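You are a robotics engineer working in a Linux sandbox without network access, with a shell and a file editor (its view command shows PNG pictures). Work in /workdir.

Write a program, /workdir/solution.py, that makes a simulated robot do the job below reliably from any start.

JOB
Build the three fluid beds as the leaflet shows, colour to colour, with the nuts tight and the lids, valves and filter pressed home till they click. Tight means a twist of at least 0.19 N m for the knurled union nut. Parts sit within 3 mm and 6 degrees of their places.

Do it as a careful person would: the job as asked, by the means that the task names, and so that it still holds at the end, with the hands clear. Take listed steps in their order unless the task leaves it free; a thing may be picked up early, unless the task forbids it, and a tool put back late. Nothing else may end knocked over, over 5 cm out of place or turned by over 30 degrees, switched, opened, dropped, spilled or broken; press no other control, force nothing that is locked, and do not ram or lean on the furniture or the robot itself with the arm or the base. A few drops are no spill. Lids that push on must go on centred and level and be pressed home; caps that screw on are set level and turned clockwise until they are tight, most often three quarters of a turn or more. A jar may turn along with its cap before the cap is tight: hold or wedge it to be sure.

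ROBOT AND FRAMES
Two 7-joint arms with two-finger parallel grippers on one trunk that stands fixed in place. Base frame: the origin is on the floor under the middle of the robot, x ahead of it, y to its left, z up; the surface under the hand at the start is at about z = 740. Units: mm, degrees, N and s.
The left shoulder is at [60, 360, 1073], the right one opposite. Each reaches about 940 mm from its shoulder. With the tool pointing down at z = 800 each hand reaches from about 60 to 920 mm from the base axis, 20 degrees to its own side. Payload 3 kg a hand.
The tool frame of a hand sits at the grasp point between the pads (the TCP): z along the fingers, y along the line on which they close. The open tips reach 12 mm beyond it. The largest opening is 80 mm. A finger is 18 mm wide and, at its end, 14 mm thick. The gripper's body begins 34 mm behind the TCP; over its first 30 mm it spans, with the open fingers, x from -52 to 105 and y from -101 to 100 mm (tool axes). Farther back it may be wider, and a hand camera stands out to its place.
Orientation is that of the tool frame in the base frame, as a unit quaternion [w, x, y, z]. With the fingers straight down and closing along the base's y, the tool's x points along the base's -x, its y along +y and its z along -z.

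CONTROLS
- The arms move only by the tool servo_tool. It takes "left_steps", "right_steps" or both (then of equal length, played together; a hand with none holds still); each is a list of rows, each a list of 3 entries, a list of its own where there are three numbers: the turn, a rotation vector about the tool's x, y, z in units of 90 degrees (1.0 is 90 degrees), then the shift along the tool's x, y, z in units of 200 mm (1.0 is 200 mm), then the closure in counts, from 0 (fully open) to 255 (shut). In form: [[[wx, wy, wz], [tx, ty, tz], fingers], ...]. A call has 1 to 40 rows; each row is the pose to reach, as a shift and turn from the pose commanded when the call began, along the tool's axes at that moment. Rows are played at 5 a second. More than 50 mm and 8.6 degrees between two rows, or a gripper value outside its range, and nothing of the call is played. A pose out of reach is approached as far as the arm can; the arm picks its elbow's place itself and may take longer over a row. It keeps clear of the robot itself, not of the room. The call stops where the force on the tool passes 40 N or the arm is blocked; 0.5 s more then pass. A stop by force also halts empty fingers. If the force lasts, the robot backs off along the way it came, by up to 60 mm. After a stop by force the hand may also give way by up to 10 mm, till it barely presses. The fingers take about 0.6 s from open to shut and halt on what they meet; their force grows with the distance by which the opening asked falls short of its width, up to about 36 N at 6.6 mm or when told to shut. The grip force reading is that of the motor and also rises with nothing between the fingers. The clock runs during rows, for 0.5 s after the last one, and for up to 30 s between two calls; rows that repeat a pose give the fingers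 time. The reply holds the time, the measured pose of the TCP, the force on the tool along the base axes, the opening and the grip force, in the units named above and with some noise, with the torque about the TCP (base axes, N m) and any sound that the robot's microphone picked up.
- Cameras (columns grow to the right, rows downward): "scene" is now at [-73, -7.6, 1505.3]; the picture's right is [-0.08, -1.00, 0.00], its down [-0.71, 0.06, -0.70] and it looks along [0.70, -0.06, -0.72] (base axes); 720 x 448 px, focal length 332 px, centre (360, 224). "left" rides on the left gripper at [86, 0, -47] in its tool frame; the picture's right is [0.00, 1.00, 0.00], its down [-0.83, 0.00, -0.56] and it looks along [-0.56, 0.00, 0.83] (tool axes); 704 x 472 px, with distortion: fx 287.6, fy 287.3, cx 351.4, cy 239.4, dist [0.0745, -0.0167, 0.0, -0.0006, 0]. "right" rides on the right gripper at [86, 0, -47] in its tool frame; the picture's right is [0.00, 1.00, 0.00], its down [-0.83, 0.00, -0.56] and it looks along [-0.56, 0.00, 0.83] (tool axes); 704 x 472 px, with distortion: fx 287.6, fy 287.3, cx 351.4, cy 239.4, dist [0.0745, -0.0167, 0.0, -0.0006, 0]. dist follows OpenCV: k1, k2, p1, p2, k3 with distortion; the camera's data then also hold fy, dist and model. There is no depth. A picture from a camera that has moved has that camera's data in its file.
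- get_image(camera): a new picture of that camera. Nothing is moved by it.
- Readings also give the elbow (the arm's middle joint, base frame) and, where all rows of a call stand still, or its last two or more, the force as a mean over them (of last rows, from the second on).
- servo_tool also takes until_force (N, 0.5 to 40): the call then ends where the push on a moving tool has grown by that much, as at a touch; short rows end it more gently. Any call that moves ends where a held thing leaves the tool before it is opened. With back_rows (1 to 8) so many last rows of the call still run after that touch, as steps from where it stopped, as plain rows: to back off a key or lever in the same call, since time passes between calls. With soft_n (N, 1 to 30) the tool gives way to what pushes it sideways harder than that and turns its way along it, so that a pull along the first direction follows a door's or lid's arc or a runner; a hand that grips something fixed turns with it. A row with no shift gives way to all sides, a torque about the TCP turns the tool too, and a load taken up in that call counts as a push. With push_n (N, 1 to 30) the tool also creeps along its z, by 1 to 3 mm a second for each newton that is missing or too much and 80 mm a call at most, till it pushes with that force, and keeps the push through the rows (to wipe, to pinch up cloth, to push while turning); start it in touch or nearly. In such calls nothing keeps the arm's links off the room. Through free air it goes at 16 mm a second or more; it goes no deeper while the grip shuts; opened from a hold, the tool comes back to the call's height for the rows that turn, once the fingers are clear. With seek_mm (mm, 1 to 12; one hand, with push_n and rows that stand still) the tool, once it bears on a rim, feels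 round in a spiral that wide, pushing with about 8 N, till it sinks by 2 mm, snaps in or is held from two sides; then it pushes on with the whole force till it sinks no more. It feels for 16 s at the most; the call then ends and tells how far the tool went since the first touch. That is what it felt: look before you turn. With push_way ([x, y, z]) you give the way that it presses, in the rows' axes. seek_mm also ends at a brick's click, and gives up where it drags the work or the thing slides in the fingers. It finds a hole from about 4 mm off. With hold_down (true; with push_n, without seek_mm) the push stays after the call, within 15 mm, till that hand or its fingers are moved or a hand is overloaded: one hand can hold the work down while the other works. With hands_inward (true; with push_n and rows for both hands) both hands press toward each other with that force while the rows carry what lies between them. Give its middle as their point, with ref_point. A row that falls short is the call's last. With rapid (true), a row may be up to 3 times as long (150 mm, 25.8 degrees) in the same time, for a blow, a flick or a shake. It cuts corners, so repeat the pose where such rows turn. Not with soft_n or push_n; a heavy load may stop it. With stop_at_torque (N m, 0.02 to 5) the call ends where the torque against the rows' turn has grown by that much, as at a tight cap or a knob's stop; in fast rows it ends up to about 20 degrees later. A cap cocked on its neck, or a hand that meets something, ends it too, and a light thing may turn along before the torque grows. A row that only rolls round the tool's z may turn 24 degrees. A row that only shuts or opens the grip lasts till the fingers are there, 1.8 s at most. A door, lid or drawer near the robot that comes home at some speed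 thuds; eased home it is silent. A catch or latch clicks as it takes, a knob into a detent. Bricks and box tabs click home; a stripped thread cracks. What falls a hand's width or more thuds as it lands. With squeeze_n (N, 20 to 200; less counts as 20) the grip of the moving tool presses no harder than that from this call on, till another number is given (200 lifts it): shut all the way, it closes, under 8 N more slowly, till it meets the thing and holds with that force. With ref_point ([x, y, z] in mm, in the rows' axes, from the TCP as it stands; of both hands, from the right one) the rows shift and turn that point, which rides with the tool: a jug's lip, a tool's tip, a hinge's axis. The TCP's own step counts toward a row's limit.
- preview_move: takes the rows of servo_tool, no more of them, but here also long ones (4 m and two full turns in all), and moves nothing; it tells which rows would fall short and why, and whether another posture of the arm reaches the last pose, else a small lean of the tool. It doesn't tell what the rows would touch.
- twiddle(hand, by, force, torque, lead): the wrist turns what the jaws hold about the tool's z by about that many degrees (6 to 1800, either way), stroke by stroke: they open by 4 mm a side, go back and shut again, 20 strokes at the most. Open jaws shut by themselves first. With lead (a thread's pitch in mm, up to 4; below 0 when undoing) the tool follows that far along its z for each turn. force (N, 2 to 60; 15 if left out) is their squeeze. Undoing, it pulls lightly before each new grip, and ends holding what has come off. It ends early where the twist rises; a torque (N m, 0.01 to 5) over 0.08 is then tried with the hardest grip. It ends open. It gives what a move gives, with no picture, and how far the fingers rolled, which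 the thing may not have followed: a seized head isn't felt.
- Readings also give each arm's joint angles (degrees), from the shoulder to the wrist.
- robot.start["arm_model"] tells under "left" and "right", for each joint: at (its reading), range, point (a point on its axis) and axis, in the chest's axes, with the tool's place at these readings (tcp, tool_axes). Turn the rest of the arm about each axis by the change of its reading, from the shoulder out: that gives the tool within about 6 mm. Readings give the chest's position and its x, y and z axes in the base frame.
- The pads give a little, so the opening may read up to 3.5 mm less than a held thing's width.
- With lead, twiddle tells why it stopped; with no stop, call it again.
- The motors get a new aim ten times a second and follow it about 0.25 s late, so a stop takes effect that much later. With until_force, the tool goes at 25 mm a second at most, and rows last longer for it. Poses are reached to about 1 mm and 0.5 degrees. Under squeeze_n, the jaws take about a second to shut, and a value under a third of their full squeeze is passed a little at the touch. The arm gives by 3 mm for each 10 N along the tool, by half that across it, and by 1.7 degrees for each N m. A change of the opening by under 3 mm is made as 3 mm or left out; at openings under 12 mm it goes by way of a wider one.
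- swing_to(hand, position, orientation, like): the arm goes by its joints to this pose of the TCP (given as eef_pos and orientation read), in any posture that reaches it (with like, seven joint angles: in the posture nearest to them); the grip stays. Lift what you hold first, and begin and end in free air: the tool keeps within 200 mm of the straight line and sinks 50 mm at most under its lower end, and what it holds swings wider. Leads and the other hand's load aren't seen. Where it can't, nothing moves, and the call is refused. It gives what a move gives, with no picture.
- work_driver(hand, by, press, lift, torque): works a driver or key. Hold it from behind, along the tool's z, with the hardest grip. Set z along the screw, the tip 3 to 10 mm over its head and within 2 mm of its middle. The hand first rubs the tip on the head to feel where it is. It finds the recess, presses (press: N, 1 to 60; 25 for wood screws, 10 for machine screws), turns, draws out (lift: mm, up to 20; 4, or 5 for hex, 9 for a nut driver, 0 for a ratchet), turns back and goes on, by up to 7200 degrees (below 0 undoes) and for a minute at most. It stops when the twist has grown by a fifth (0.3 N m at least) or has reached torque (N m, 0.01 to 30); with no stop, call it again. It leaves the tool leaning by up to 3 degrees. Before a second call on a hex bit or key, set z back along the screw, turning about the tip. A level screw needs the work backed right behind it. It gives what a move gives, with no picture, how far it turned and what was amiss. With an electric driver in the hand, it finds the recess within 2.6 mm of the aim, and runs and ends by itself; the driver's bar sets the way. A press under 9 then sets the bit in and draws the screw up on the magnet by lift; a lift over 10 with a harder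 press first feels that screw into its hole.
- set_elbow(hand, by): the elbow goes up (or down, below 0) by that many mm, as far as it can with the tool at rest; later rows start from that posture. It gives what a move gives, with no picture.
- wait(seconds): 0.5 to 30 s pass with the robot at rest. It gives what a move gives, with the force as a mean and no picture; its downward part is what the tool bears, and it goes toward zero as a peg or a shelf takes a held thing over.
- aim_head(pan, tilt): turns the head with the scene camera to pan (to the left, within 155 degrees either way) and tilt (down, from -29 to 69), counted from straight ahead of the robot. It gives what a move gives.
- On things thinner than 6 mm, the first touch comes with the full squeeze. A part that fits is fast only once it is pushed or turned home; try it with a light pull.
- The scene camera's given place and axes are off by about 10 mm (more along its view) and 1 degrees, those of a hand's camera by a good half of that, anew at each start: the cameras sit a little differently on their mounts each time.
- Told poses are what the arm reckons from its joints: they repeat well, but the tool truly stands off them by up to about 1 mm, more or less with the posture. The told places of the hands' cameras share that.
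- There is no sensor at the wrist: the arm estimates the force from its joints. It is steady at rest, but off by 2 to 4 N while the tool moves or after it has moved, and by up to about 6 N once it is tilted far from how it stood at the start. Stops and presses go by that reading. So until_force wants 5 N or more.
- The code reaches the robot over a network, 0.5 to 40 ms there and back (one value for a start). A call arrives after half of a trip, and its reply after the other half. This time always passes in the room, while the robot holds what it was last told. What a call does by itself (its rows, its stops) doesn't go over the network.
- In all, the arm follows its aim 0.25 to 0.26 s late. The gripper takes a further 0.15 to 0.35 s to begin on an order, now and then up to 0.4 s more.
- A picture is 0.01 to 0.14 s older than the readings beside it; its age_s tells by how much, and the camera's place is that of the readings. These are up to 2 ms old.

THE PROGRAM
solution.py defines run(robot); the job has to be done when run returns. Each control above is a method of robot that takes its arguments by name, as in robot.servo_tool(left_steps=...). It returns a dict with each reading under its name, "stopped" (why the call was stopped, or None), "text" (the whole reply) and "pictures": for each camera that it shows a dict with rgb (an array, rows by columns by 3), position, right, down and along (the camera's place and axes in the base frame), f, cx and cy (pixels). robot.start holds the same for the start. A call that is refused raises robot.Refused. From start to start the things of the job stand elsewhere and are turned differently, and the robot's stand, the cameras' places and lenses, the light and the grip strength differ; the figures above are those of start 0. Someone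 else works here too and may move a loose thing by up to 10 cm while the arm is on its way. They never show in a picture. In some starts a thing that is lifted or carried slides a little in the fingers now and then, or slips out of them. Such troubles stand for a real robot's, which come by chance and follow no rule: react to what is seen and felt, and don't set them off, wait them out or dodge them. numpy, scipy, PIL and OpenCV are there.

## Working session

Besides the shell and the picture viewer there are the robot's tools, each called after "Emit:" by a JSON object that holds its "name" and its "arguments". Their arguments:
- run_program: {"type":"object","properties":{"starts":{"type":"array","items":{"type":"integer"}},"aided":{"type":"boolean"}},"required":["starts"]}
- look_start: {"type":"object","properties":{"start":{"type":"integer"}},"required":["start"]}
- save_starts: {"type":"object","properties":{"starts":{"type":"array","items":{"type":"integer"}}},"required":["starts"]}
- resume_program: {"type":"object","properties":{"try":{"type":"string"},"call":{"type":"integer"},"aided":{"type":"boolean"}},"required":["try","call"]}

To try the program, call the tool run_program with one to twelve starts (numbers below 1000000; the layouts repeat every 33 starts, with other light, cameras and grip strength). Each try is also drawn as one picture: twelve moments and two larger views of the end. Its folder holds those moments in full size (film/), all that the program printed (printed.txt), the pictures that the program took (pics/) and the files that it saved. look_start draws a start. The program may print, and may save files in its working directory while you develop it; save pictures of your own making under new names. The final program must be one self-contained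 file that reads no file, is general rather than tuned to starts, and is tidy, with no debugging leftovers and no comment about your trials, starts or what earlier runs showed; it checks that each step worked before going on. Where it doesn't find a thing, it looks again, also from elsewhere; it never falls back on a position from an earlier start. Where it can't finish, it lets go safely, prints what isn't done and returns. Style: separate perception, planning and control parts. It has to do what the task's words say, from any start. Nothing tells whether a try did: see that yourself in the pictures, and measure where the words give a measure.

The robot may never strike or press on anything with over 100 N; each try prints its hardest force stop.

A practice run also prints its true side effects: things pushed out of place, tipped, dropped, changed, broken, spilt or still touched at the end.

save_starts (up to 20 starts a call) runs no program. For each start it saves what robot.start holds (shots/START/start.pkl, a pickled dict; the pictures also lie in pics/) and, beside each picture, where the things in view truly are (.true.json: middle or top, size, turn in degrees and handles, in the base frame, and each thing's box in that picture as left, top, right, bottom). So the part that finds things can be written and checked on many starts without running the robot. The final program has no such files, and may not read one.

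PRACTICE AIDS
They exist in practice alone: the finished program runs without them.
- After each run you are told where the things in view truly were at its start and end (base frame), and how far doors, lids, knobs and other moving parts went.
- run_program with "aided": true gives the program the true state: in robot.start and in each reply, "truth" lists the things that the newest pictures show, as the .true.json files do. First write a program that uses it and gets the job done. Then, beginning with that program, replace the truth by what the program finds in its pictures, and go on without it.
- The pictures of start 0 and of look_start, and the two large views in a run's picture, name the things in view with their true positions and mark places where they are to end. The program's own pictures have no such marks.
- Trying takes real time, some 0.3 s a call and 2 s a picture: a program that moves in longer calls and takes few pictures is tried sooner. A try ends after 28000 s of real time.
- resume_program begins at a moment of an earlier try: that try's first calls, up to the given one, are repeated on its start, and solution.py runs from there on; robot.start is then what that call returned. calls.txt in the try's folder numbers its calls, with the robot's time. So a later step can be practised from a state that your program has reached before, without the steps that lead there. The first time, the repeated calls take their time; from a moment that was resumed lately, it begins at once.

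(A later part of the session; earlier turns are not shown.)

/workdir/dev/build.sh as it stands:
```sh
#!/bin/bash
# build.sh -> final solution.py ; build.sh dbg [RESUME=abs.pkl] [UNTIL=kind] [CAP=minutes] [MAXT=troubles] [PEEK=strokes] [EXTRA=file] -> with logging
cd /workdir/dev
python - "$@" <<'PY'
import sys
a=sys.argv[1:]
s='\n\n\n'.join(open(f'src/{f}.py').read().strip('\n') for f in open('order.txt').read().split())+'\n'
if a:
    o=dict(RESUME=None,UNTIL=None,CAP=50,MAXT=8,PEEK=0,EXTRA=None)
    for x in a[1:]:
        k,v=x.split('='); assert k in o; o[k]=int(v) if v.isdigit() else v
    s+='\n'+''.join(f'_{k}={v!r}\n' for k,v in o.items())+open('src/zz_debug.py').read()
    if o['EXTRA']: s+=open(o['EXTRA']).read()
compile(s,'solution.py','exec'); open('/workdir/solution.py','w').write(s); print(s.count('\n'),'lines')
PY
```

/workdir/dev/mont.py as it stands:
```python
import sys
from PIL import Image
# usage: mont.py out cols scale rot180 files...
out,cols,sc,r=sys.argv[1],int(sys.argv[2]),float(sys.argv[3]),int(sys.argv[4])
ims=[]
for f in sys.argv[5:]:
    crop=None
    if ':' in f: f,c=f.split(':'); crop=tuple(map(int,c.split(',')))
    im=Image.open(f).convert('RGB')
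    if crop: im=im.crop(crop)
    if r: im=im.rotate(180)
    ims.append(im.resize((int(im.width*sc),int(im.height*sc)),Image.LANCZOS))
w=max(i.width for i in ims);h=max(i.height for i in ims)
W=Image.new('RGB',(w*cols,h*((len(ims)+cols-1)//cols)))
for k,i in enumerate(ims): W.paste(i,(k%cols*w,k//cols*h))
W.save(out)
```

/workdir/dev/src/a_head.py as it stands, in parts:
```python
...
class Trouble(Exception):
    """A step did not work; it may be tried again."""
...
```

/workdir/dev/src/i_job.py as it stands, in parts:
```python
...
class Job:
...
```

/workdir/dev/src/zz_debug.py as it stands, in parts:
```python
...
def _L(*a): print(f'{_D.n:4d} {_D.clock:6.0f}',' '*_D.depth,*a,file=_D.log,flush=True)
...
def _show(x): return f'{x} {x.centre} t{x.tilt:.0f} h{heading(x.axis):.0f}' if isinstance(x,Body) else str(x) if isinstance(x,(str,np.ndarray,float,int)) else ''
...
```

```bash
cd /workdir; grep -l "tamp .*tube" runs/*/log.txt; grep -h -B3 -A14 "tamp .*tube" runs/0[2-4]*/log.txt | cut -c1-170 | head -90; echo; grep -H "passed its\|force on the tool" runs/0[34]*/log.txt | cut -c1-230 | head -20; echo; grep -h "seen .*tube" runs/0[34]*/log.txt | sed 's/.*\] t\([0-9]*\) .*rise \([-0-9.]*\).*/\1 \2/' | awk '{t[$1]++; r[int($2*2+100.5)-100]++} END{for(k in t)print "tilt",k,t[k]; for(k in r)print "rise",k/2,r[k]}' | sort -k1,1 -k2,2g | tr '\n' ';'
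```

```text
runs/027_start13/log.txt
 570    918       . servo l 11 [622.4  82.  914.1] F [-0.2 -1.9 -1.5] Mz -0.02 w 80.0 q [ 19  20   7 123  -7  19   6] 
 571    918       look inspect
 571    918     seen purple tube [625.9  80.1 820.4] t10 h16 rise 0.2 true [625.0, 79.0, 822.0] tilt 13 err [ 0.9  1.1 -1.6]
 571    918    tamp purple tube [625.9  80.1 820.4] t10 h16 851.1239916177436
 572    922       . servo l 2 [622.6  81.5 914.4] F [-0.7 -1.5 -0.9] Mz -0.05 w 21.1 q [ 20  20   6 123  -7  19   6] 
 573    924       . servo l 10 [625.2  80.3 875.6] F [-0.1  0.2 -1.9] Mz 0.05 w 21.1 q [ 13  29  15 109 -11  43 -41] 
 574    926       . servo l 3 [625.2  80.3 871.1] F [-1.  -0.4 -2. ] Mz -0.02 w 21.1 q [ 13  30  14 109 -11  42 -41] 
 575    927       . servo l 3 [625.5  80.  871.4] F [ 0.2 -0.1 -1.7] Mz -0.1 w 21.1 q [ 12  30  15 109 -10  43 -41] 
 576    928       . servo l 3 [625.5  80.  871.4] F [ 0.2 -0.1 -1.7] Mz -0.1 w 21.1 q [ 12  30  15 109 -10  43 -41] 
 577    929       . servo l 10 until_f [625.3  80.1 868.2] F [-0.8  0.4 -1.6] Mz 0.0 w 21.1 q [ 13  30  15 109 -11  42 -41] STOP stopped in row 4 (left hand): the force o
 578    930       . servo l 3 [625.2  79.9 868.1] F [-0.6  0.1 -0.9] Mz 0.0 w 21.1 q [ 13  30  15 109 -11  42 -41] STOP stopped in row 3 (left hand): the force on the too
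 579    931       . servo l 1 [625.3  79.9 868.1] F [-0.8  0.1 -0.9] Mz -0.01 w 21.1 q [ 13  30  15 109 -11  42 -41] 
 580    932       . servo l 3 [625.4  80.3 902.5] F [-0.3 -0.9 -1.8] Mz -0.1 w 21.1 q [ 12  27  16 109  -9  46 -42] 
 581    933       . servo l 2 [625.3  80.3 902.8] F [-0.1 -1.1 -1.5] Mz -0.1 w 60.1 q [ 12  27  16 109  -9  46 -42] 
 581    933    inspect purple tube [ 0. 95. 52.] t0 h0
 582    936       . servo l 10 [623.5  80.8 915.6] F [ 0.3 -1.6 -1.3] Mz -0.21 w 60.1 q [ 21  20   5 123  -6  19   5] 
 583    936       look inspect
 583    936     seen purple tube [625.9  80.2 820.6] t10 h24 rise 0.3 true [626.0, 79.0, 822.0] tilt 12 err [-0.1  1.2 -1.4]
 583    936    tamp purple tube [625.9  80.2 820.6] t10 h24 851.1239916177436
 584    938       . servo l 2 [623.5  80.9 915.5] F [ 0.4 -1.6 -1.2] Mz -0.22 w 22.2 q [ 21  20   5 123  -6  19   5] 
 585    940       . servo l 9 [625.8  79.7 876.3] F [-1.5 -0.6  0. ] Mz -0.12 w 22.2 q [ 13  29  14 109 -10  43 -33] 
 586    942       . servo l 3 [626.1  80.6 872.1] F [-1.5 -0.2 -0.2] Mz 0.0 w 22.2 q [ 14  30  14 109 -10  43 -33] 
 587    943       . servo l 3 [626.   80.6 872.1] F [-1.5 -0.2 -0.1] Mz 0.0 w 22.2 q [ 14  30  14 109 -10  43 -33] 
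 588    944       . servo l 3 [626.2  79.6 871.1] F [-1.1  0.  -0.3] Mz 0.02 w 22.2 q [ 14  30  14 109 -10  43 -33] 
 589    946       . servo l 9 until_f [626.4  79.2 868. ] F [-1.  -0.1 -0.1] Mz -0.05 w 22.2 q [ 14  30  14 109 -10  42 -33] STOP stopped in row 6 (left hand): the force 
 590    947       . servo l 2 [626.4  79.4 867.8] F [-1.4 -0.8  2.2] Mz -0.08 w 22.2 q [ 14  30  14 109 -10  42 -33] 
 591    948       . servo l 2 [626.3  79.2 867.6] F [-3.   0.9  4.6] Mz -0.1 w 22.2 q [ 14  30  14 109 -10  42 -33] 
 592    948       . servo l 2 [626.2  79.  867.5] F [-3.9  0.3  8.3] Mz -0.09 w 22.6 q [ 13  30  14 109 -10  42 -33] 
 593    949       . servo l 1 [626.1  79.4 867.8] F [-1.1 -0.4  0.4] Mz -0.06 w 22.2 q [ 14  30  14 109 -10  42 -33] 
 594    950       . servo l 3 [625.3  79.9 902.3] F [-0.9 -0.6 -1.1] Mz -0.09 w 22.2 q [ 13  27  14 109  -9  46 -34] 
 595    952       . servo l 2 [625.3  79.9 902.4] F [-0.9 -0.7 -1.1] Mz -0.09 w 60.1 q [ 13  27  14 109  -9  46 -34] 
 595    952    inspect purple tube [ 0. 95. 52.] t0 h0
 596    954       . servo l 9 [622.4  81.6 915. ] F [-0.8 -2.1 -2.7] Mz -0.05 w 60.1 q [ 20  20   6 124  -6  19   6] 
 597    954       look inspect
 597    954     seen purple tube [625.9  80.  820.8] t10 h24 rise 0.6 true [626.0, 79.0, 822.0] tilt 12 err [-0.1  1.  -1.2]
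 597    954    tamp purple tube [625.9  80.  820.8] t10 h24 851.1239916177436
 598    956       . servo l 2 [622.4  81.5 914.9] F [-0.8 -2.1 -2.6] Mz -0.04 w 22.2 q [ 20  20   6 124  -6  19   6] 
 599    958       . servo l 9 [624.9  80.2 876.3] F [-0.1  0.2 -1.8] Mz -0.04 w 22.2 q [ 13  29  14 109 -10  43 -33] 
 600    960       . servo l 3 [626.3  80.4 872.1] F [-0.1  0.2 -2.4] Mz -0.18 w 22.2 q [ 13  30  14 109 -11  42 -32] 
 601    961       . servo l 3 [626.4  80.4 872.1] F [ 0.4  0.2 -2.9] Mz -0.12 w 22.2 q [ 13  30  14 109 -10  43 -33] 
 602    962       . servo l 3 [625.3  80.4 872.1] F [ 0.2 -0.5 -2.5] Mz -0.19 w 22.2 q [ 13  30  14 109 -10  42 -33] 
 603    964       . servo l 10 until_f [625.3  79.6 867.8] F [-1.5  0.  -1.6] Mz -0.04 w 22.2 q [ 13  30  14 109 -10  42 -32] STOP stopped in row 6 (left hand): the force
 604    965       . servo l 3 [625.3  79.5 867.6] F [-2.4  0.5  1.6] Mz -0.05 w 22.2 q [ 13  30  14 109 -10  42 -32] 
 605    966       . servo l 2 [625.3  79.4 867.5] F [-3.2  1.   3.8] Mz -0.07 w 22.2 q [ 13  30  14 109 -10  42 -32] 
 606    966       . servo l 2 [625.4  79.5 867.4] F [-4.   0.   7.4] Mz -0.05 w 22.6 q [ 13  30  14 109 -10  42 -33] 
 607    967       . servo l 1 [625.3  80.4 868.1] F [-1.7 -1.1 -0.5] Mz -0.05 w 22.2 q [ 13  30  14 109 -10  42 -32] 
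 608    968       . servo l 3 [625.5  80.8 902.2] F [-1.9 -0.2 -0.2] Mz -0.22 w 22.2 q [ 12  27  15 109  -9  46 -33] 
 609    970       . servo l 2 [625.5  80.7 902.2] F [-1.8 -0.2 -0.1] Mz -0.17 w 60.1 q [ 12  27  15 109  -9  46 -34] 
 609    970    TROUBLE the purple tube doesn't go home
 609    970  fit purple tube [ 0. 95. 52.] t0 h0
--
 633   1009       . servo l 11 [624.3  81.6 914.9] F [-0.7 -1.1 -1. ] Mz -0.01 w 79.6 q [ 14  20  12 123 -12  19  10] 
 634   1009       look inspect
 634   1009     seen purple tube [625.9  80.4 820.6] t7 h-48 rise 0.4 true [626.0, 81.0, 822.0] tilt 7 err [-0.1 -0.6 -1.4]
 634   1009    tamp purple tube [625.9  80.4 820.6] t7 h-48 851.1239916177436
 635   1012       . servo l 2 [624.3  81.6 915. ] F [-0.6 -1.  -1. ] Mz -0.02 w 22.2 q [ 14  20  12 123 -12  19  10] 
 636   1015       . servo l 12 [625.7  81.2 875.1] F [-1.2 -0.8 -1.2] Mz 0.06 w 22.2 q [ 27  28   0 109   0  42  69] 
 637   1016       . servo l 3 [626.7  80.1 871.2] F [-0.2  0.3 -0.4] Mz -0.12 w 22.2 q [ 26  29   0 109   0  42  68] 
 638   1018       . servo l 3 [625.8  80.1 871.5] F [-0.1  0.1 -0.5] Mz -0.17 w 22.2 q [ 26  29   0 109   0  42  69] 
 639   1020       . servo l 10 until_f [626.4  80.  866.4] F [-3.   1.3  8.3] Mz -0.1 w 22.2 q [ 26  30   0 109   0  42  69] STOP stopped in row 7 (left hand): the force 
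 640   1020       . servo l 1 [626.3  80.1 866.5] F [-0.2 -0.7 -0.7] Mz -0.1 w 22.2 q [ 26  30   0 109   0  42  69] 
 641   1021       . servo l 3 [625.8  80.4 901.4] F [-0.7  0.1 -2.4] Mz -0.16 w 22.2 q [ 26  26   0 109   0  45  69] 
 642   1023       . servo l 2 [625.8  80.4 901.4] F [-0.8  0.1 -2.2] Mz -0.16 w 60.1 q [ 26  26   0 109   0  45  69] 
 642   1023    inspect purple tube [ 0. 95. 52.] t0 h0
 643   1026       . servo l 12 [623.1  81.4 915.2] F [-1.3 -1.2 -1.3] Mz -0.12 w 60.1 q [ 15  20  11 123 -11  19  10] 
 644   1026       look inspect
 644   1026     seen purple tube [626.1  80.5 820.9] t6 h-49 rise 0.5 true [626.0, 81.0, 822.0] tilt 7 err [ 0.1 -0.5 -1.1]
 644   1026    tamp purple tube [626.1  80.5 820.9] t6 h-49 851.1239916177436
 645   1028       . servo l 2 [623.1  81.3 915.1] F [-1.3 -1.2 -1.3] Mz -0.12 w 21.4 q [ 15  20  11 123 -11  19  10] 
 646   1031       . servo l 12 [625.3  80.6 876. ] F [-1.3 -0.5 -1.3] Mz -0.08 w 21.4 q [ 27  28  -1 109   0  42  67] 
 647   1032       . servo l 3 [626.   80.5 870.9] F [-0.4 -0.9 -1.8] Mz 0.0 w 21.4 q [ 27  29  -1 109   0  42  67] 
 648   1034       . servo l 9 until_f [626.2  80.8 866.8] F [-1.2 -0.6 -1.9] Mz -0.05 w 21.4 q [ 27  30  -1 109   0  42  67] STOP stopped in row 6 (left hand): the force 
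 649   1035       . servo l 3 [626.7  80.8 866.3] F [-2.   0.2  2.2] Mz -0.09 w 21.8 q [ 27  30  -1 109   0  42  67] 
 650   1036       . servo l 2 [626.4  80.8 866.2] F [-2.4  0.9  5.8] Mz -0.12 w 21.8 q [ 27  30  -1 109   0  42  67] 
 651   1037       . servo l 2 [626.3  80.9 866.2] F [-1.9  0.9  7.7] Mz -0.12 w 21.8 q [ 27  30  -1 109   0  42  67] 
 652   1038       . servo l 1 [625.6  81.1 866.3] F [-0.7  0.4  0.9] Mz -0.12 w 21.4 q [ 27  30  -1 109   0  42  67] 
 653   1039       . servo l 3 [625.1  80.9 900.4] F [-1.3 -0.7 -1.5] Mz -0.14 w 21.4 q [ 27  26  -1 109   0  46  67] 
 654   1040       . servo l 2 [625.1  80.8 900.5] F [-1.3 -0.7 -1.5] Mz -0.14 w 59.7 q [ 27  26  -1 109   0  46  67] 
 654   1040    inspect purple tube [ 0. 95. 52.] t0 h0
 655   1043       . servo l 12 [623.4  81.1 914.8] F [-0.4 -2.  -1.6] Mz -0.12 w 59.7 q [ 16  20  10 123 -11  18   9] 
 656   1043       look inspect
 656   1043     seen purple tube [626.   80.4 820.7] t6 h-47 rise 0.4 true [626.0, 81.0, 822.0] tilt 7 err [ 0.  -0.6 -1.3]
 656   1043    tamp purple tube [626.   80.4 820.7] t6 h-47 851.1239916177436
 657   1046       . servo l 2 [623.4  81.1 914.7] F [-0.4 -1.7 -1.8] Mz -0.15 w 21.4 q [ 16  20  10 123 -11  18   8] 
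 658   1049       . servo l 13 [625.9  79.9 874.8] F [-0.7  0.7 -0.6] Mz 0.05 w 21.4 q [ 28  29  -2 109   1  42  68] 
 659   1050       . servo l 3 [626.1  80.3 870.7] F [-0.5 -0.4 -0.7] Mz -0.03 w 21.4 q [ 28  29  -2 109   2  42  69] 
 660   1052       . servo l 9 until_f [627.   80.4 866.3] F [-0.7  0.2  0. ] Mz -0.11 w 21.8 q [ 28  30  -2 109   2  42  68] STOP stopped in row 8 (left hand): the force 
 661   1053       . servo l 2 [627.   80.5 866.2] F [-1.4  0.4  2.7] Mz -0.11 w 21.8 q [ 28  30  -2 109   2  42  69] 
 662   1054       . servo l 2 [626.7  80.6 866.1] F [-0.6  0.6  4.5] Mz -0.1 w 21.8 q [ 28  30  -2 109   2  41  69] 
 663   1055       . servo l 2 [627.2  80.4 866.1] F [-3.2  1.2  8.6] Mz -0.1 w 22.2 q [ 28  30  -2 109   2  42  69] 

runs/031_start14/log.txt:  98    158      . servo l 5 until_f [554.3  79.8 800.5] F [0.6 0.  1.4] Mz -0.08 w 16.8 q [ 77  43 -42 137  -2 -18  52] STOP stopped in row 5 (left hand): the force on the tool changed by as much as was a
runs/031_start14/log.txt: 117    187        . servo l 18 until_f [562.2  79.1 814.7] F [0.9 0.3 1.2] Mz -0.05 w 0.0 q [  -4   34   32  120  -31   35 -130] STOP stopped in row 13 (left hand): the force on the tool changed by as muc
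runs/031_start14/log.txt: 161    262       . servo l 9 until_f [554.   79.1 800.8] F [ 1.5 -0.4  2.1] Mz 0.0 w 16.8 q [ 81  46 -50 136 -23 -18  73] STOP stopped in row 4 (left hand): the force on the tool changed by as much as was
runs/031_start14/log.txt: 166    268       . servo l 9 until_f [552.9  79.9 800.4] F [0.9 0.1 1.4] Mz -0.07 w 16.8 q [ 81  46 -50 136 -22 -18  72] STOP stopped in row 5 (left hand): the force on the tool changed by as much as was 
runs/031_start14/log.txt: 169    271       . servo l 9 until_f [555.3  79.5 796.8] F [ 1.2 -0.6 -0.9] Mz -0.04 w 16.8 q [ 80  47 -50 136 -22 -18  72] STOP stopped in row 6 (left hand): the force on the tool changed by as much as w
runs/031_start14/log.txt: 268    446       . servo r 9 until_f [554.3 -16.3 797.8] F [ 1.6  1.5 -0.3] Mz 0.05 w 16.8 q [ 83  47 -46 130 -11 -10  67] STOP stopped in row 6 (right hand): the force on the tool changed by as much as w
runs/031_start14/log.txt: 459   1013        . servo r 9 until_f [ 377.  -117.   753.7] F [0.5 1.  0.8] Mz -0.05 w 16.7 q [ 18  23  12 151 -36   8  64] STOP stopped in row 9 (right hand): the force on the tool changed by as much as
runs/031_start14/log.txt: 544   1284        . servo r 9 until_f [ 378.1 -116.   753.8] F [-0.2  0.2 -0.5] Mz 0.17 w 16.7 q [  7  25  21 149 -48  12  74] STOP stopped in row 9 (right hand): the force on the tool changed by as much 
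runs/031_start14/log.txt: 648   1596        . servo r 9 until_f [ 377.8 -116.   754.2] F [-2.1  0.6 -0.1] Mz 0.09 w 16.7 q [  3  26  24 148 -54  13  78] STOP stopped in row 9 (right hand): the force on the tool changed by as much 
runs/031_start15/log.txt: 102    163      . servo l 5 until_f [554.   80.  799.8] F [-0.2 -0.8  2. ] Mz 0.3 w 16.6 q [ 81  46 -50 136 -24 -18  73] STOP stopped in row 5 (left hand): the force on the tool changed by as much as was 
runs/031_start15/log.txt: 122    194        . servo l 19 until_f [563.7  79.6 814.4] F [-1.1 -1.3  1.8] Mz 0.1 w 0.0 q [ -14   39   42  119  -42   39 -123] STOP stopped in row 14 (left hand): the force on the tool changed by as mu
runs/031_start15/log.txt: 168    271       . servo l 9 until_f [554.6  80.6 798.1] F [-1.3 -0.1  0.5] Mz 0.3 w 16.6 q [ 83  49 -54 135 -33 -20  84] STOP stopped in row 6 (left hand): the force on the tool changed by as much as was
runs/031_start15/log.txt: 544   1353        . servo r 9 until_f [ 398.9 -136.   755.4] F [ 0.8 -1.1  0.8] Mz -0.13 w 16.6 q [ 10  24  15 150 -37  10  62] STOP stopped in row 9 (right hand): the force on the tool changed by as much
runs/032_start11/log.txt: 266    457       . servo r 6 until_f [676.8 130.5 842.3] F [-0.6  2.1  1.3] Mz 0.06 w 40.0 q [38 63  2 54 -2 64 38] STOP stopped in row 6 (right hand): the force on the tool changed by as much as was aske
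runs/032_start11/log.txt:1113   1905       . servo l 10 until_f [676.3 129.9 860.8] F [-1.8  0.7  1.1] Mz -0.04 w 46.0 q [ 25  34  -6 102   5  44  17] STOP stopped in row 9 (left hand): the force on the tool changed by as much as 
runs/032_start11/log.txt:1179   2019       . servo l 10 until_f [676.9 -60.2 861.2] F [-2.  -0.5  1.8] Mz -0.05 w 45.8 q [ 45  51 -15  74  14  57  28] STOP stopped in row 10 (left hand): the force on the tool changed by as much as
runs/032_start11/log.txt:1220   2116        . servo l 9 until_f [437.2 155.7 754.6] F [-1.3  0.4  2.4] Mz -0.08 w 35.5 q [ 48  25 -13 146  32  11  34] STOP stopped in row 9 (left hand): the force on the tool changed by as much as 
runs/032_start11/log.txt:1253   2185       . servo l 9 until_f [604.6 130.1 797.9] F [-1.6  0.4  0.4] Mz -0.03 w 16.8 q [ 54  40 -23 132  22 -20  16] STOP stopped in row 6 (left hand): the force on the tool changed by as much as w
runs/032_start11/log.txt:1280   2223       . servo l 9 until_f [605.   35.2 797. ] F [-0.3 -1.3  0.7] Mz 0.12 w 16.8 q [ 72  47 -36 124  10 -10  41] STOP stopped in row 6 (left hand): the force on the tool changed by as much as wa
runs/032_start11/log.txt:1322   2304       . servo l 9 until_f [603.7 -59.9 797.6] F [-1.4 -0.4  0.8] Mz 0.05 w 16.8 q [ 77  52 -38 111   0   1  56] STOP stopped in row 7 (left hand): the force on the tool changed by as much as wa

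rise -1 3;rise -0.5 35;rise 0 75;rise 0.5 1;rise 1.5 1;tilt 0 85;tilt 1 30;
```

```bash
cd /workdir; cat > dev/x_cut.py <<'E'

_inspect0=Job.inspect; _cut=set()
def _inspect(j,body):
    key=(body.kind,round(body.centre[1]) if body.kind=='valve' else 0)
    if key not in _cut:
        _cut.add(key); _L('CUT',_show(body)); raise Trouble(f'staged cut at the {body}')
    return _inspect0(j,body)
Job.inspect=_inspect
E
dev/build.sh dbg CAP=80 MAXT=40 EXTRA=x_cut.py
```

```text
2679 lines
```

Emit:
{"name": "run_program", "arguments": {"starts": [5,25,30], "aided": true}}

```text
start 5: the program ran to its end; ended at 2448 s after 1425 calls; force stops 0; side effects: none; picture: runs/046_start5/film.png
truly, at the start (base frame, mm): porous disc middle [572.0, 285.0, 745.0], turned 100.0 degrees; sealing ring middle [859.0, 247.0, 744.0], turned -178.0 degrees; powder tube middle [733.0, -404.0, 771.0], turned 121.0 degrees; porous disc middle [773.0, 216.0, 745.0], turned 80.0 degrees; sealing ring middle [755.0, 315.0, 744.0], turned 129.0 degrees; powder tube middle [684.0, -211.0, 771.0], turned -40.0 degrees; porous disc middle [543.0, 399.0, 745.0], turned 95.0 degrees; sealing ring middle [417.0, 32.0, 744.0], turned -163.0 degrees; powder tube middle [894.0, -430.0, 771.0], turned -98.0 degrees; knurled union nut middle [438.0, -366.0, 749.0], turned 34.0 degrees; dust lid middle [695.0, 57.0, 747.0], turned -41.0 degrees; needle valve middle [455.0, -84.0, 748.0], turned -156.0 degrees; knurled union nut middle [371.0, -147.0, 749.0], turned -97.0 degrees; dust lid middle [675.0, 150.0, 747.0], turned 102.0 degrees; needle valve middle [675.0, 214.0, 748.0], turned -88.0 degrees; knurled union nut middle [474.0, -211.0, 749.0], turned 83.0 degrees
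truly, at the end (base frame, mm): powder tube middle [627.0, 80.0, 820.0], turned 99.0 degrees; powder tube middle [626.0, -15.0, 820.0], turned -70.0 degrees; powder tube middle [627.0, -109.0, 820.0], turned -158.0 degrees; knurled union nut middle [627.0, -110.0, 792.0], turned 17.0 degrees; dust lid middle [627.0, 80.0, 847.0], turned 7.0 degrees; needle valve middle [563.0, -15.0, 777.0], turned -169.0 degrees; knurled union nut middle [627.0, 80.0, 792.0], turned -111.0 degrees; dust lid middle [626.0, -15.0, 847.0], turned -168.0 degrees; needle valve middle [563.0, 80.0, 777.0], turned -169.0 degrees; knurled union nut middle [627.0, -15.0, 792.0], turned 83.0 degrees; dust lid middle [627.0, -109.0, 847.0], turned -37.0 degrees; needle valve middle [563.0, -110.0, 777.0], turned -177.0 degrees; air filter middle [593.0, -173.0, 787.0], turned 149.0 degrees
Trying again: staged cut at the disc.
Trying again: staged cut at the ring.
Trying again: staged cut at the purple tube.
Trying again: staged cut at the nut.
Trying again: the fingers missed the nut.
Trying again: the purple lid has slid in the fingers.
Trying again: staged cut at the purple lid.
Trying again: the fingers missed the orange lid.
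Trying again: staged cut at the valve.
Trying again: staged cut at the valve.
Trying again: staged cut at the valve.
Trying again: the right arm was stopped: stopped in row 14 (right hand): the held thing left the tool; the commanded pose is now the measured one.
Trying again: staged cut at the filter.
The three fluid beds are built.
real 2596 cpu 461

start 25: the program ran to its end; ended at 2541 s after 1505 calls; force stops 0; side effects: none; picture: runs/046_start25/film.png
truly, at the start (base frame, mm): porous disc middle [478.0, 101.0, 745.0], turned -13.0 degrees; sealing ring middle [511.0, 237.0, 744.0], turned 142.0 degrees; powder tube middle [708.0, -382.0, 771.0], turned 22.0 degrees; porous disc middle [746.0, 206.0, 745.0], turned -79.0 degrees; sealing ring middle [833.0, 301.0, 744.0], turned 113.0 degrees; powder tube middle [739.0, -213.0, 771.0], turned 75.0 degrees; porous disc middle [726.0, 378.0, 745.0], turned 148.0 degrees; sealing ring middle [868.0, 53.0, 744.0], turned 105.0 degrees; powder tube middle [541.0, -375.0, 771.0], turned 110.0 degrees; knurled union nut middle [508.0, -148.0, 749.0], turned -91.0 degrees; dust lid middle [781.0, 108.0, 747.0], turned -16.0 degrees; needle valve middle [646.0, 143.0, 748.0], turned 170.0 degrees; knurled union nut middle [856.0, -306.0, 749.0], turned 34.0 degrees; dust lid middle [527.0, -5.0, 747.0], turned -6.0 degrees; needle valve middle [823.0, 14.0, 748.0], turned 54.0 degrees; knurled union nut middle [848.0, -405.0, 749.0], turned 15.0 degrees
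truly, at the end (base frame, mm): powder tube middle [677.0, 80.0, 820.0], turned 8.0 degrees; powder tube middle [676.0, -16.0, 820.0], turned 45.0 degrees; powder tube middle [677.0, -109.0, 820.0], turned 95.0 degrees; knurled union nut middle [677.0, 80.0, 792.0], turned -91.0 degrees; dust lid middle [677.0, 80.0, 847.0], turned 29.0 degrees; needle valve middle [613.0, 80.0, 777.0], turned 169.0 degrees; knurled union nut middle [677.0, -15.0, 792.0], turned 49.0 degrees; dust lid middle [676.0, -16.0, 847.0], turned -112.0 degrees; needle valve middle [613.0, -15.0, 777.0], turned -73.0 degrees; knurled union nut middle [677.0, -110.0, 792.0], turned 45.0 degrees; dust lid middle [677.0, -109.0, 847.0], turned -3.0 degrees; needle valve middle [613.0, -110.0, 777.0], turned 158.0 degrees; air filter middle [643.0, -173.0, 787.0], turned -107.0 degrees
Trying again: staged cut at the disc.
Trying again: staged cut at the ring.
Trying again: staged cut at the purple tube.
Trying again: the green tube is no longer where it was.
Trying again: staged cut at the nut.
Trying again: staged cut at the purple lid.
Trying again: staged cut at the valve.
Trying again: staged cut at the valve.
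Trying again: staged cut at the valve.
Trying again: staged cut at the filter.
The three fluid beds are built.
real 2646 cpu 435

start 30: the program ran to its end; ended at 2321 s after 1389 calls; force stops 0; side effects: none; picture: runs/046_start30/film.png
truly, at the start (base frame, mm): porous disc middle [627.0, 312.0, 745.0], turned 10.0 degrees; sealing ring middle [534.0, -87.0, 744.0], turned 60.0 degrees; powder tube middle [525.0, -362.0, 771.0], turned -99.0 degrees; porous disc middle [649.0, 226.0, 745.0], turned 76.0 degrees; sealing ring middle [546.0, 47.0, 744.0], turned -38.0 degrees; powder tube middle [879.0, -71.0, 771.0], turned 80.0 degrees; porous disc middle [762.0, 389.0, 745.0], turned 40.0 degrees; sealing ring middle [572.0, 405.0, 744.0], turned 169.0 degrees; powder tube middle [817.0, -259.0, 771.0], turned 127.0 degrees; knurled union nut middle [611.0, -254.0, 749.0], turned 119.0 degrees; dust lid middle [765.0, 63.0, 747.0], turned -96.0 degrees; needle valve middle [569.0, 146.0, 748.0], turned -104.0 degrees; knurled union nut middle [635.0, -355.0, 749.0], turned 79.0 degrees; dust lid middle [842.0, 127.0, 747.0], turned -120.0 degrees; needle valve middle [459.0, -142.0, 748.0], turned 10.0 degrees; knurled union nut middle [819.0, -346.0, 749.0], turned 96.0 degrees
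truly, at the end (base frame, mm): powder tube middle [677.0, 80.0, 820.0], turned -113.0 degrees; powder tube middle [677.0, -14.0, 820.0], turned 6.0 degrees; powder tube middle [677.0, -110.0, 820.0], turned 97.0 degrees; knurled union nut middle [677.0, 80.0, 792.0], turned 137.0 degrees; dust lid middle [677.0, 80.0, 847.0], turned -110.0 degrees; needle valve middle [613.0, 80.0, 777.0], turned 10.0 degrees; knurled union nut middle [677.0, -110.0, 792.0], turned 109.0 degrees; dust lid middle [677.0, -14.0, 847.0], turned -32.0 degrees; needle valve middle [613.0, -15.0, 777.0], turned 168.0 degrees; knurled union nut middle [677.0, -15.0, 792.0], turned 127.0 degrees; dust lid middle [677.0, -110.0, 847.0], turned -110.0 degrees; needle valve middle [613.0, -110.0, 777.0], turned 167.0 degrees; air filter middle [643.0, -173.0, 787.0], turned -146.0 degrees
Trying again: staged cut at the disc.
Trying again: staged cut at the ring.
Trying again: staged cut at the purple tube.
Trying again: staged cut at the nut.
Trying again: staged cut at the purple lid.
Trying again: staged cut at the valve.
Trying again: staged cut at the valve.
Trying again: staged cut at the valve.
Trying again: staged cut at the filter.
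The three fluid beds are built.
real 2580 cpu 510
```

```bash
cd /workdir; grep -v "\. servo\|\. swing" runs/046_start30/log.txt | grep -A9 "CUT valve\|CUT filter" | cut -c1-140 | tail -22; dev/build.sh; python dev/lint.py; cp solution.py dev/bak/final_run047.py; cp -r dev/src dev/bak/src_run047; grep -c "_L(\|pickle" solution.py
```

```text
--
1324   2220     CUT valve [-64.  -95.    9.3] t0 h0
1324   2220     TROUBLE staged cut at the valve
1324   2220   find_missing
1324   2220   inspect valve [-64.  -95.    9.3] t0 h0
1327   2224      look inspect
1327   2224    seen valve [ 612.7 -110.4  779.6] t1 h-103 rise 1.7 true [613.0, -15.0, 777.0] tilt 0 err [ -0.3 -95.4   2.6]
1327   2224   tamp valve [ 612.7 -110.4  779.6] t1 h-103 795.9774734402446
1339   2246   inspect valve [-64.  -95.    9.3] t0 h0
1345   2256      look inspect
1345   2256    seen valve [ 612.7 -110.4  779.1] t2 h-156 rise 1.1 true [613.0, -15.0, 777.0] tilt 0 err [ -0.3 -95.4   2.1]
--
1365   2287     CUT filter [ -34.  -158.    18.8] t0 h0
1365   2287     TROUBLE staged cut at the filter
1365   2287   find_missing
1365   2287   inspect filter [ -34.  -158.    18.8] t0 h0
1368   2290      look inspect
1368   2290    seen filter [ 643.  -173.2  787.2] t2 h-162 rise -0.3 
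1368   2290   tamp filter [ 643.  -173.2  787.2] t2 h-162 815.1774734402446
1382   2311   inspect filter [ -34.  -158.    18.8] t0 h0
1385   2314      look inspect
1385   2314    seen filter [ 643.  -173.2  787.2] t2 h-157 rise -0.3 
2543 lines
long lines []
0
```

Emit:
{"name": "run_program", "arguments": {"starts": [151,152,156,160,163,168]}}

```text
start 151: the program ran to its end; ended at 2242 s after 1337 calls; force stops 1, the hardest at 40 N; side effects: none; picture: runs/047_start151/film.png
truly, at the start (base frame, mm): porous disc middle [397.0, 213.0, 745.0], turned -174.0 degrees; sealing ring middle [759.0, 431.0, 744.0], turned 164.0 degrees; powder tube middle [777.0, -218.0, 771.0], turned -118.0 degrees; porous disc middle [664.0, 449.0, 745.0], turned 89.0 degrees; sealing ring middle [488.0, 146.0, 744.0], turned -71.0 degrees; powder tube middle [630.0, -196.0, 771.0], turned -147.0 degrees; porous disc middle [796.0, 265.0, 745.0], turned -167.0 degrees; sealing ring middle [916.0, 290.0, 744.0], turned -28.0 degrees; powder tube middle [461.0, -114.0, 771.0], turned 142.0 degrees; knurled union nut middle [497.0, 37.0, 749.0], turned -8.0 degrees; dust lid middle [542.0, 227.0, 747.0], turned -3.0 degrees; needle valve middle [434.0, -19.0, 748.0], turned -101.0 degrees; knurled union nut middle [583.0, -340.0, 749.0], turned 82.0 degrees; dust lid middle [594.0, 331.0, 747.0], turned -94.0 degrees; needle valve middle [649.0, 330.0, 748.0], turned -134.0 degrees; knurled union nut middle [370.0, -205.0, 749.0], turned 111.0 degrees
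truly, at the end (base frame, mm): powder tube middle [627.0, 130.0, 820.0], turned -148.0 degrees; powder tube middle [627.0, 35.0, 820.0], turned -177.0 degrees; powder tube middle [627.0, -59.0, 820.0], turned 97.0 degrees; knurled union nut middle [627.0, 130.0, 792.0], turned -22.0 degrees; dust lid middle [627.0, 130.0, 847.0], turned 87.0 degrees; needle valve middle [563.0, 35.0, 777.0], turned 173.0 degrees; knurled union nut middle [627.0, -60.0, 792.0], turned 112.0 degrees; dust lid middle [627.0, 35.0, 847.0], turned -64.0 degrees; needle valve middle [563.0, 130.0, 777.0], turned 168.0 degrees; knurled union nut middle [627.0, 35.0, 792.0], turned 141.0 degrees; dust lid middle [627.0, -59.0, 847.0], turned -149.0 degrees; needle valve middle [563.0, -60.0, 777.0], turned 168.0 degrees; air filter middle [593.0, -123.0, 787.0], turned 131.0 degrees
Trying again: the fingers missed the ring.
The three fluid beds are built.

start 152: the program ran to its end; ended at 2185 s after 1297 calls; force stops 0; side effects: none; picture: runs/047_start152/film.png
truly, at the start (base frame, mm): porous disc middle [623.0, 225.0, 745.0], turned -62.0 degrees; sealing ring middle [787.0, 270.0, 744.0], turned -136.0 degrees; powder tube middle [642.0, -400.0, 771.0], turned -98.0 degrees; porous disc middle [513.0, 300.0, 745.0], turned -136.0 degrees; sealing ring middle [456.0, 126.0, 744.0], turned -155.0 degrees; powder tube middle [861.0, -330.0, 771.0], turned 67.0 degrees; porous disc middle [761.0, 382.0, 745.0], turned -128.0 degrees; sealing ring middle [694.0, 132.0, 744.0], turned -136.0 degrees; powder tube middle [567.0, -376.0, 771.0], turned -77.0 degrees; knurled union nut middle [443.0, -283.0, 749.0], turned 21.0 degrees; dust lid middle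 [787.0, 174.0, 747.0], turned 172.0 degrees; needle valve middle [460.0, 60.0, 748.0], turned -175.0 degrees; knurled union nut middle [541.0, -245.0, 749.0], turned -4.0 degrees; dust lid middle [586.0, 389.0, 747.0], turned 124.0 degrees; needle valve middle [712.0, 260.0, 748.0], turned 102.0 degrees; knurled union nut middle [511.0, -149.0, 749.0], turned -50.0 degrees
truly, at the end (base frame, mm): powder tube middle [627.0, 130.0, 820.0], turned -112.0 degrees; powder tube middle [627.0, 36.0, 820.0], turned 53.0 degrees; powder tube middle [626.0, -61.0, 820.0], turned -91.0 degrees; knurled union nut middle [627.0, -60.0, 792.0], turned 36.0 degrees; dust lid middle [627.0, 130.0, 847.0], turned -127.0 degrees; needle valve middle [563.0, 35.0, 777.0], turned 169.0 degrees; knurled union nut middle [627.0, 35.0, 792.0], turned 13.0 degrees; dust lid middle [627.0, 36.0, 847.0], turned 140.0 degrees; needle valve middle [563.0, 130.0, 777.0], turned 169.0 degrees; knurled union nut middle [627.0, 130.0, 792.0], turned -50.0 degrees; dust lid middle [626.0, -61.0, 847.0], turned 144.0 degrees; needle valve middle [563.0, -60.0, 777.0], turned -179.0 degrees; air filter middle [593.0, -123.0, 787.0], turned -121.0 degrees
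The three fluid beds are built.

start 156: the program ran to its end; ended at 2339 s after 1355 calls; force stops 1, the hardest at 40 N; side effects: none; picture: runs/047_start156/film.png
truly, at the start (base frame, mm): porous disc middle [728.0, 158.0, 745.0], turned 86.0 degrees; sealing ring middle [558.0, 516.0, 744.0], turned 40.0 degrees; powder tube middle [757.0, -209.0, 771.0], turned -171.0 degrees; porous disc middle [496.0, -10.0, 745.0], turned 63.0 degrees; sealing ring middle [390.0, 310.0, 744.0], turned -73.0 degrees; powder tube middle [863.0, -193.0, 771.0], turned -83.0 degrees; porous disc middle [701.0, 291.0, 745.0], turned 46.0 degrees; sealing ring middle [495.0, 260.0, 744.0], turned -66.0 degrees; powder tube middle [458.0, -134.0, 771.0], turned 5.0 degrees; knurled union nut middle [659.0, -139.0, 749.0], turned 136.0 degrees; dust lid middle [805.0, 163.0, 747.0], turned -5.0 degrees; needle valve middle [682.0, 48.0, 748.0], turned -126.0 degrees; knurled union nut middle [552.0, -207.0, 749.0], turned 30.0 degrees; dust lid middle [706.0, 529.0, 747.0], turned 21.0 degrees; needle valve middle [682.0, -221.0, 748.0], turned 141.0 degrees; knurled union nut middle [934.0, -279.0, 749.0], turned 118.0 degrees
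truly, at the end (base frame, mm): powder tube middle [627.0, 180.0, 820.0], turned 160.0 degrees; powder tube middle [627.0, 85.0, 820.0], turned -174.0 degrees; powder tube middle [627.0, -10.0, 820.0], turned -40.0 degrees; knurled union nut middle [627.0, 180.0, 792.0], turned 124.0 degrees; dust lid middle [627.0, 180.0, 847.0], turned 10.0 degrees; needle valve middle [563.0, 180.0, 777.0], turned 164.0 degrees; knurled union nut middle [627.0, 85.0, 792.0], turned 46.0 degrees; dust lid middle [627.0, 85.0, 847.0], turned 111.0 degrees; needle valve middle [563.0, -10.0, 777.0], turned -180.0 degrees; knurled union nut middle [627.0, -10.0, 792.0], turned -45.0 degrees; dust lid middle [627.0, -10.0, 847.0], turned 19.0 degrees; needle valve middle [563.0, 85.0, 777.0], turned -138.0 degrees; air filter middle [593.0, -73.0, 787.0], turned -153.0 degrees
The three fluid beds are built.

start 160: the program ran to its end; ended at 2423 s after 1401 calls; force stops 0; side effects: none; picture: runs/047_start160/film.png
truly, at the start (base frame, mm): porous disc middle [559.0, 280.0, 745.0], turned -63.0 degrees; sealing ring middle [721.0, 337.0, 744.0], turned -75.0 degrees; powder tube middle [448.0, -138.0, 771.0], turned 155.0 degrees; porous disc middle [483.0, 384.0, 745.0], turned -100.0 degrees; sealing ring middle [473.0, 7.0, 744.0], turned 60.0 degrees; powder tube middle [804.0, -262.0, 771.0], turned -122.0 degrees; porous disc middle [647.0, 254.0, 745.0], turned -85.0 degrees; sealing ring middle [489.0, 151.0, 744.0], turned 27.0 degrees; powder tube middle [465.0, -369.0, 771.0], turned -102.0 degrees; knurled union nut middle [567.0, -320.0, 749.0], turned 113.0 degrees; dust lid middle [835.0, -23.0, 747.0], turned -174.0 degrees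; needle valve middle [663.0, 313.0, 748.0], turned -111.0 degrees; knurled union nut middle [618.0, -188.0, 749.0], turned 9.0 degrees; dust lid middle [743.0, 172.0, 747.0], turned 161.0 degrees; needle valve middle [522.0, 72.0, 748.0], turned -93.0 degrees; knurled union nut middle [682.0, -321.0, 749.0], turned -131.0 degrees
truly, at the end (base frame, mm): powder tube middle [627.0, 129.0, 820.0], turned 108.0 degrees; powder tube middle [626.0, 35.0, 820.0], turned -151.0 degrees; powder tube middle [626.0, -60.0, 820.0], turned -117.0 degrees; knurled union nut middle [627.0, 35.0, 792.0], turned 127.0 degrees; dust lid middle [627.0, 129.0, 847.0], turned 123.0 degrees; needle valve middle [563.0, 130.0, 777.0], turned 154.0 degrees; knurled union nut middle [627.0, 130.0, 792.0], turned -78.0 degrees; dust lid middle [626.0, 35.0, 847.0], turned -154.0 degrees; needle valve middle [563.0, -60.0, 777.0], turned -63.0 degrees; knurled union nut middle [627.0, -60.0, 792.0], turned -119.0 degrees; dust lid middle [626.0, -60.0, 847.0], turned -1.0 degrees; needle valve middle [563.0, 35.0, 777.0], turned -61.0 degrees; air filter middle [593.0, -123.0, 787.0], turned -76.0 degrees
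Trying again: the right arm was stopped: stopped in row 8 (right hand): the held thing left the tool; the commanded pose is now the measured one.
Trying again: the fingers missed the nut.
Trying again: the fingers missed the nut.
Trying again: the right arm was stopped: stopped in row 6 (right hand): the held thing left the tool; the commanded pose is now the measured one.
The three fluid beds are built.

start 163: the program ran to its end; ended at 2313 s after 1329 calls; force stops 0; side effects: none; picture: runs/047_start163/film.png
truly, at the start (base frame, mm): porous disc middle [818.0, 310.0, 745.0], turned 30.0 degrees; sealing ring middle [461.0, 334.0, 744.0], turned 167.0 degrees; powder tube middle [848.0, -380.0, 771.0], turned 53.0 degrees; porous disc middle [544.0, 242.0, 745.0], turned 20.0 degrees; sealing ring middle [661.0, 369.0, 744.0], turned 82.0 degrees; powder tube middle [603.0, -312.0, 771.0], turned 158.0 degrees; porous disc middle [655.0, 293.0, 745.0], turned 91.0 degrees; sealing ring middle [791.0, 116.0, 744.0], turned 136.0 degrees; powder tube middle [692.0, -245.0, 771.0], turned 129.0 degrees; knurled union nut middle [893.0, -241.0, 749.0], turned -19.0 degrees; dust lid middle [655.0, 199.0, 747.0], turned 50.0 degrees; needle valve middle [734.0, 253.0, 748.0], turned 111.0 degrees; knurled union nut middle [577.0, -195.0, 749.0], turned -28.0 degrees; dust lid middle [763.0, 426.0, 747.0], turned -4.0 degrees; needle valve middle [693.0, 113.0, 748.0], turned 139.0 degrees; knurled union nut middle [723.0, -388.0, 749.0], turned -123.0 degrees
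truly, at the end (base frame, mm): powder tube middle [627.0, 130.0, 820.0], turned 54.0 degrees; powder tube middle [626.0, 35.0, 820.0], turned 105.0 degrees; powder tube middle [627.0, -60.0, 820.0], turned 99.0 degrees; knurled union nut middle [627.0, 35.0, 792.0], turned -75.0 degrees; dust lid middle [627.0, 130.0, 847.0], turned 126.0 degrees; needle valve middle [563.0, 130.0, 777.0], turned 169.0 degrees; knurled union nut middle [627.0, 130.0, 792.0], turned -28.0 degrees; dust lid middle [626.0, 35.0, 847.0], turned 11.0 degrees; needle valve middle [563.0, 35.0, 777.0], turned -159.0 degrees; knurled union nut middle [627.0, -60.0, 792.0], turned -92.0 degrees; dust lid middle [627.0, -60.0, 847.0], turned -19.0 degrees; needle valve middle [563.0, -60.0, 777.0], turned -146.0 degrees; air filter middle [593.0, -123.0, 787.0], turned -83.0 degrees
Trying again: the right arm was stopped: stopped in row 1 (right hand): the held thing left the tool; the commanded pose is now the measured one.
Trying again: the right arm was stopped: stopped in row 6 (right hand): the held thing left the tool; the commanded pose is now the measured one.
The three fluid beds are built.

start 168: the program ran to its end; ended at 2189 s after 1289 calls; force stops 0; side effects: none; picture: runs/047_start168/film.png
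truly, at the start (base frame, mm): porous disc middle [501.0, 86.0, 745.0], turned -43.0 degrees; sealing ring middle [816.0, 162.0, 744.0], turned -78.0 degrees; powder tube middle [643.0, -273.0, 771.0], turned -3.0 degrees; porous disc middle [673.0, 226.0, 745.0], turned -167.0 degrees; sealing ring middle [704.0, 124.0, 744.0], turned 79.0 degrees; powder tube middle [389.0, -112.0, 771.0], turned -161.0 degrees; porous disc middle [623.0, 332.0, 745.0], turned -62.0 degrees; sealing ring middle [519.0, -51.0, 744.0], turned 0.0 degrees; powder tube middle [508.0, -161.0, 771.0], turned 42.0 degrees; knurled union nut middle [691.0, -445.0, 749.0], turned 134.0 degrees; dust lid middle [592.0, 197.0, 747.0], turned 139.0 degrees; needle valve middle [680.0, 27.0, 748.0], turned -48.0 degrees; knurled union nut middle [535.0, -247.0, 749.0], turned 177.0 degrees; dust lid middle [753.0, 51.0, 747.0], turned -34.0 degrees; needle valve middle [869.0, -337.0, 748.0], turned -145.0 degrees; knurled union nut middle [769.0, -341.0, 749.0], turned 157.0 degrees
truly, at the end (base frame, mm): powder tube middle [627.0, 80.0, 820.0], turned -33.0 degrees; powder tube middle [627.0, -15.0, 820.0], turned 139.0 degrees; powder tube middle [627.0, -110.0, 820.0], turned -2.0 degrees; knurled union nut middle [627.0, -110.0, 792.0], turned 165.0 degrees; dust lid middle [627.0, 80.0, 847.0], turned 169.0 degrees; needle valve middle [563.0, 80.0, 777.0], turned -168.0 degrees; knurled union nut middle [627.0, 80.0, 792.0], turned -168.0 degrees; dust lid middle [627.0, -15.0, 847.0], turned 11.0 degrees; needle valve middle [563.0, -110.0, 777.0], turned 146.0 degrees; knurled union nut middle [627.0, -15.0, 792.0], turned -173.0 degrees; dust lid middle [627.0, -110.0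, 847.0], turned -111.0 degrees; needle valve middle [563.0, -15.0, 777.0], turned 165.0 degrees; air filter middle [593.0, -173.0, 787.0], turned -76.0 degrees
Trying again: the ring is no longer where it was.
Trying again: the filter can't be taken as planned.
The three fluid beds are built.
```

```bash
cd /workdir; cmp solution.py dev/bak/final_run047.py && echo same; F=""; for n in 151 152 156 160 163 168; do F="$F $(ls runs/047_start$n/film/11_*.png):250,130,450,260"; done; python dev/mont.py /tmp/m.png 3 2.4 0 $F
```

```text
same
```

View /tmp/m.png

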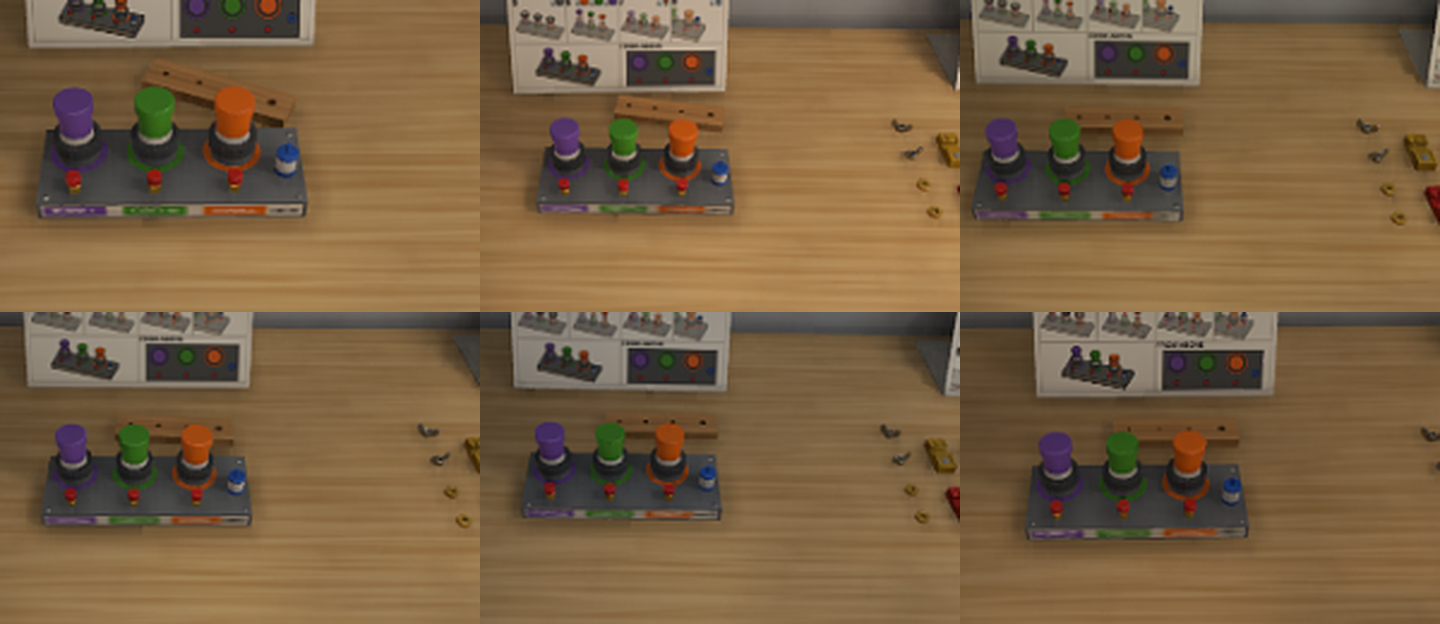

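```bash
cd /workdir; F=""; for f in runs/047_start151/film/*.png; do F="$F $f:220,90,480,260"; done; python dev/mont.py /tmp/m.png 4 1.4 0 $F; ls runs/047_start151/film; F=""; for f in runs/047_start152/film/*.png; do F="$F $f:220,90,480,260"; done; python dev/mont.py /tmp/m2.png 4 1.4 0 $F;  ls runs/047_start152/film
```

```text
00_0s.png
01_46s.png
02_119s.png
03_191s.png
04_302s.png
05_516s.png
06_831s.png
07_1028s.png
08_1265s.png
09_1559s.png
10_1918s.png
11_2242s.png
00_0s.png
01_46s.png
02_116s.png
03_184s.png
04_320s.png
05_495s.png
06_798s.png
07_983s.png
08_1211s.png
09_1491s.png
10_1837s.png
11_2185s.png
```

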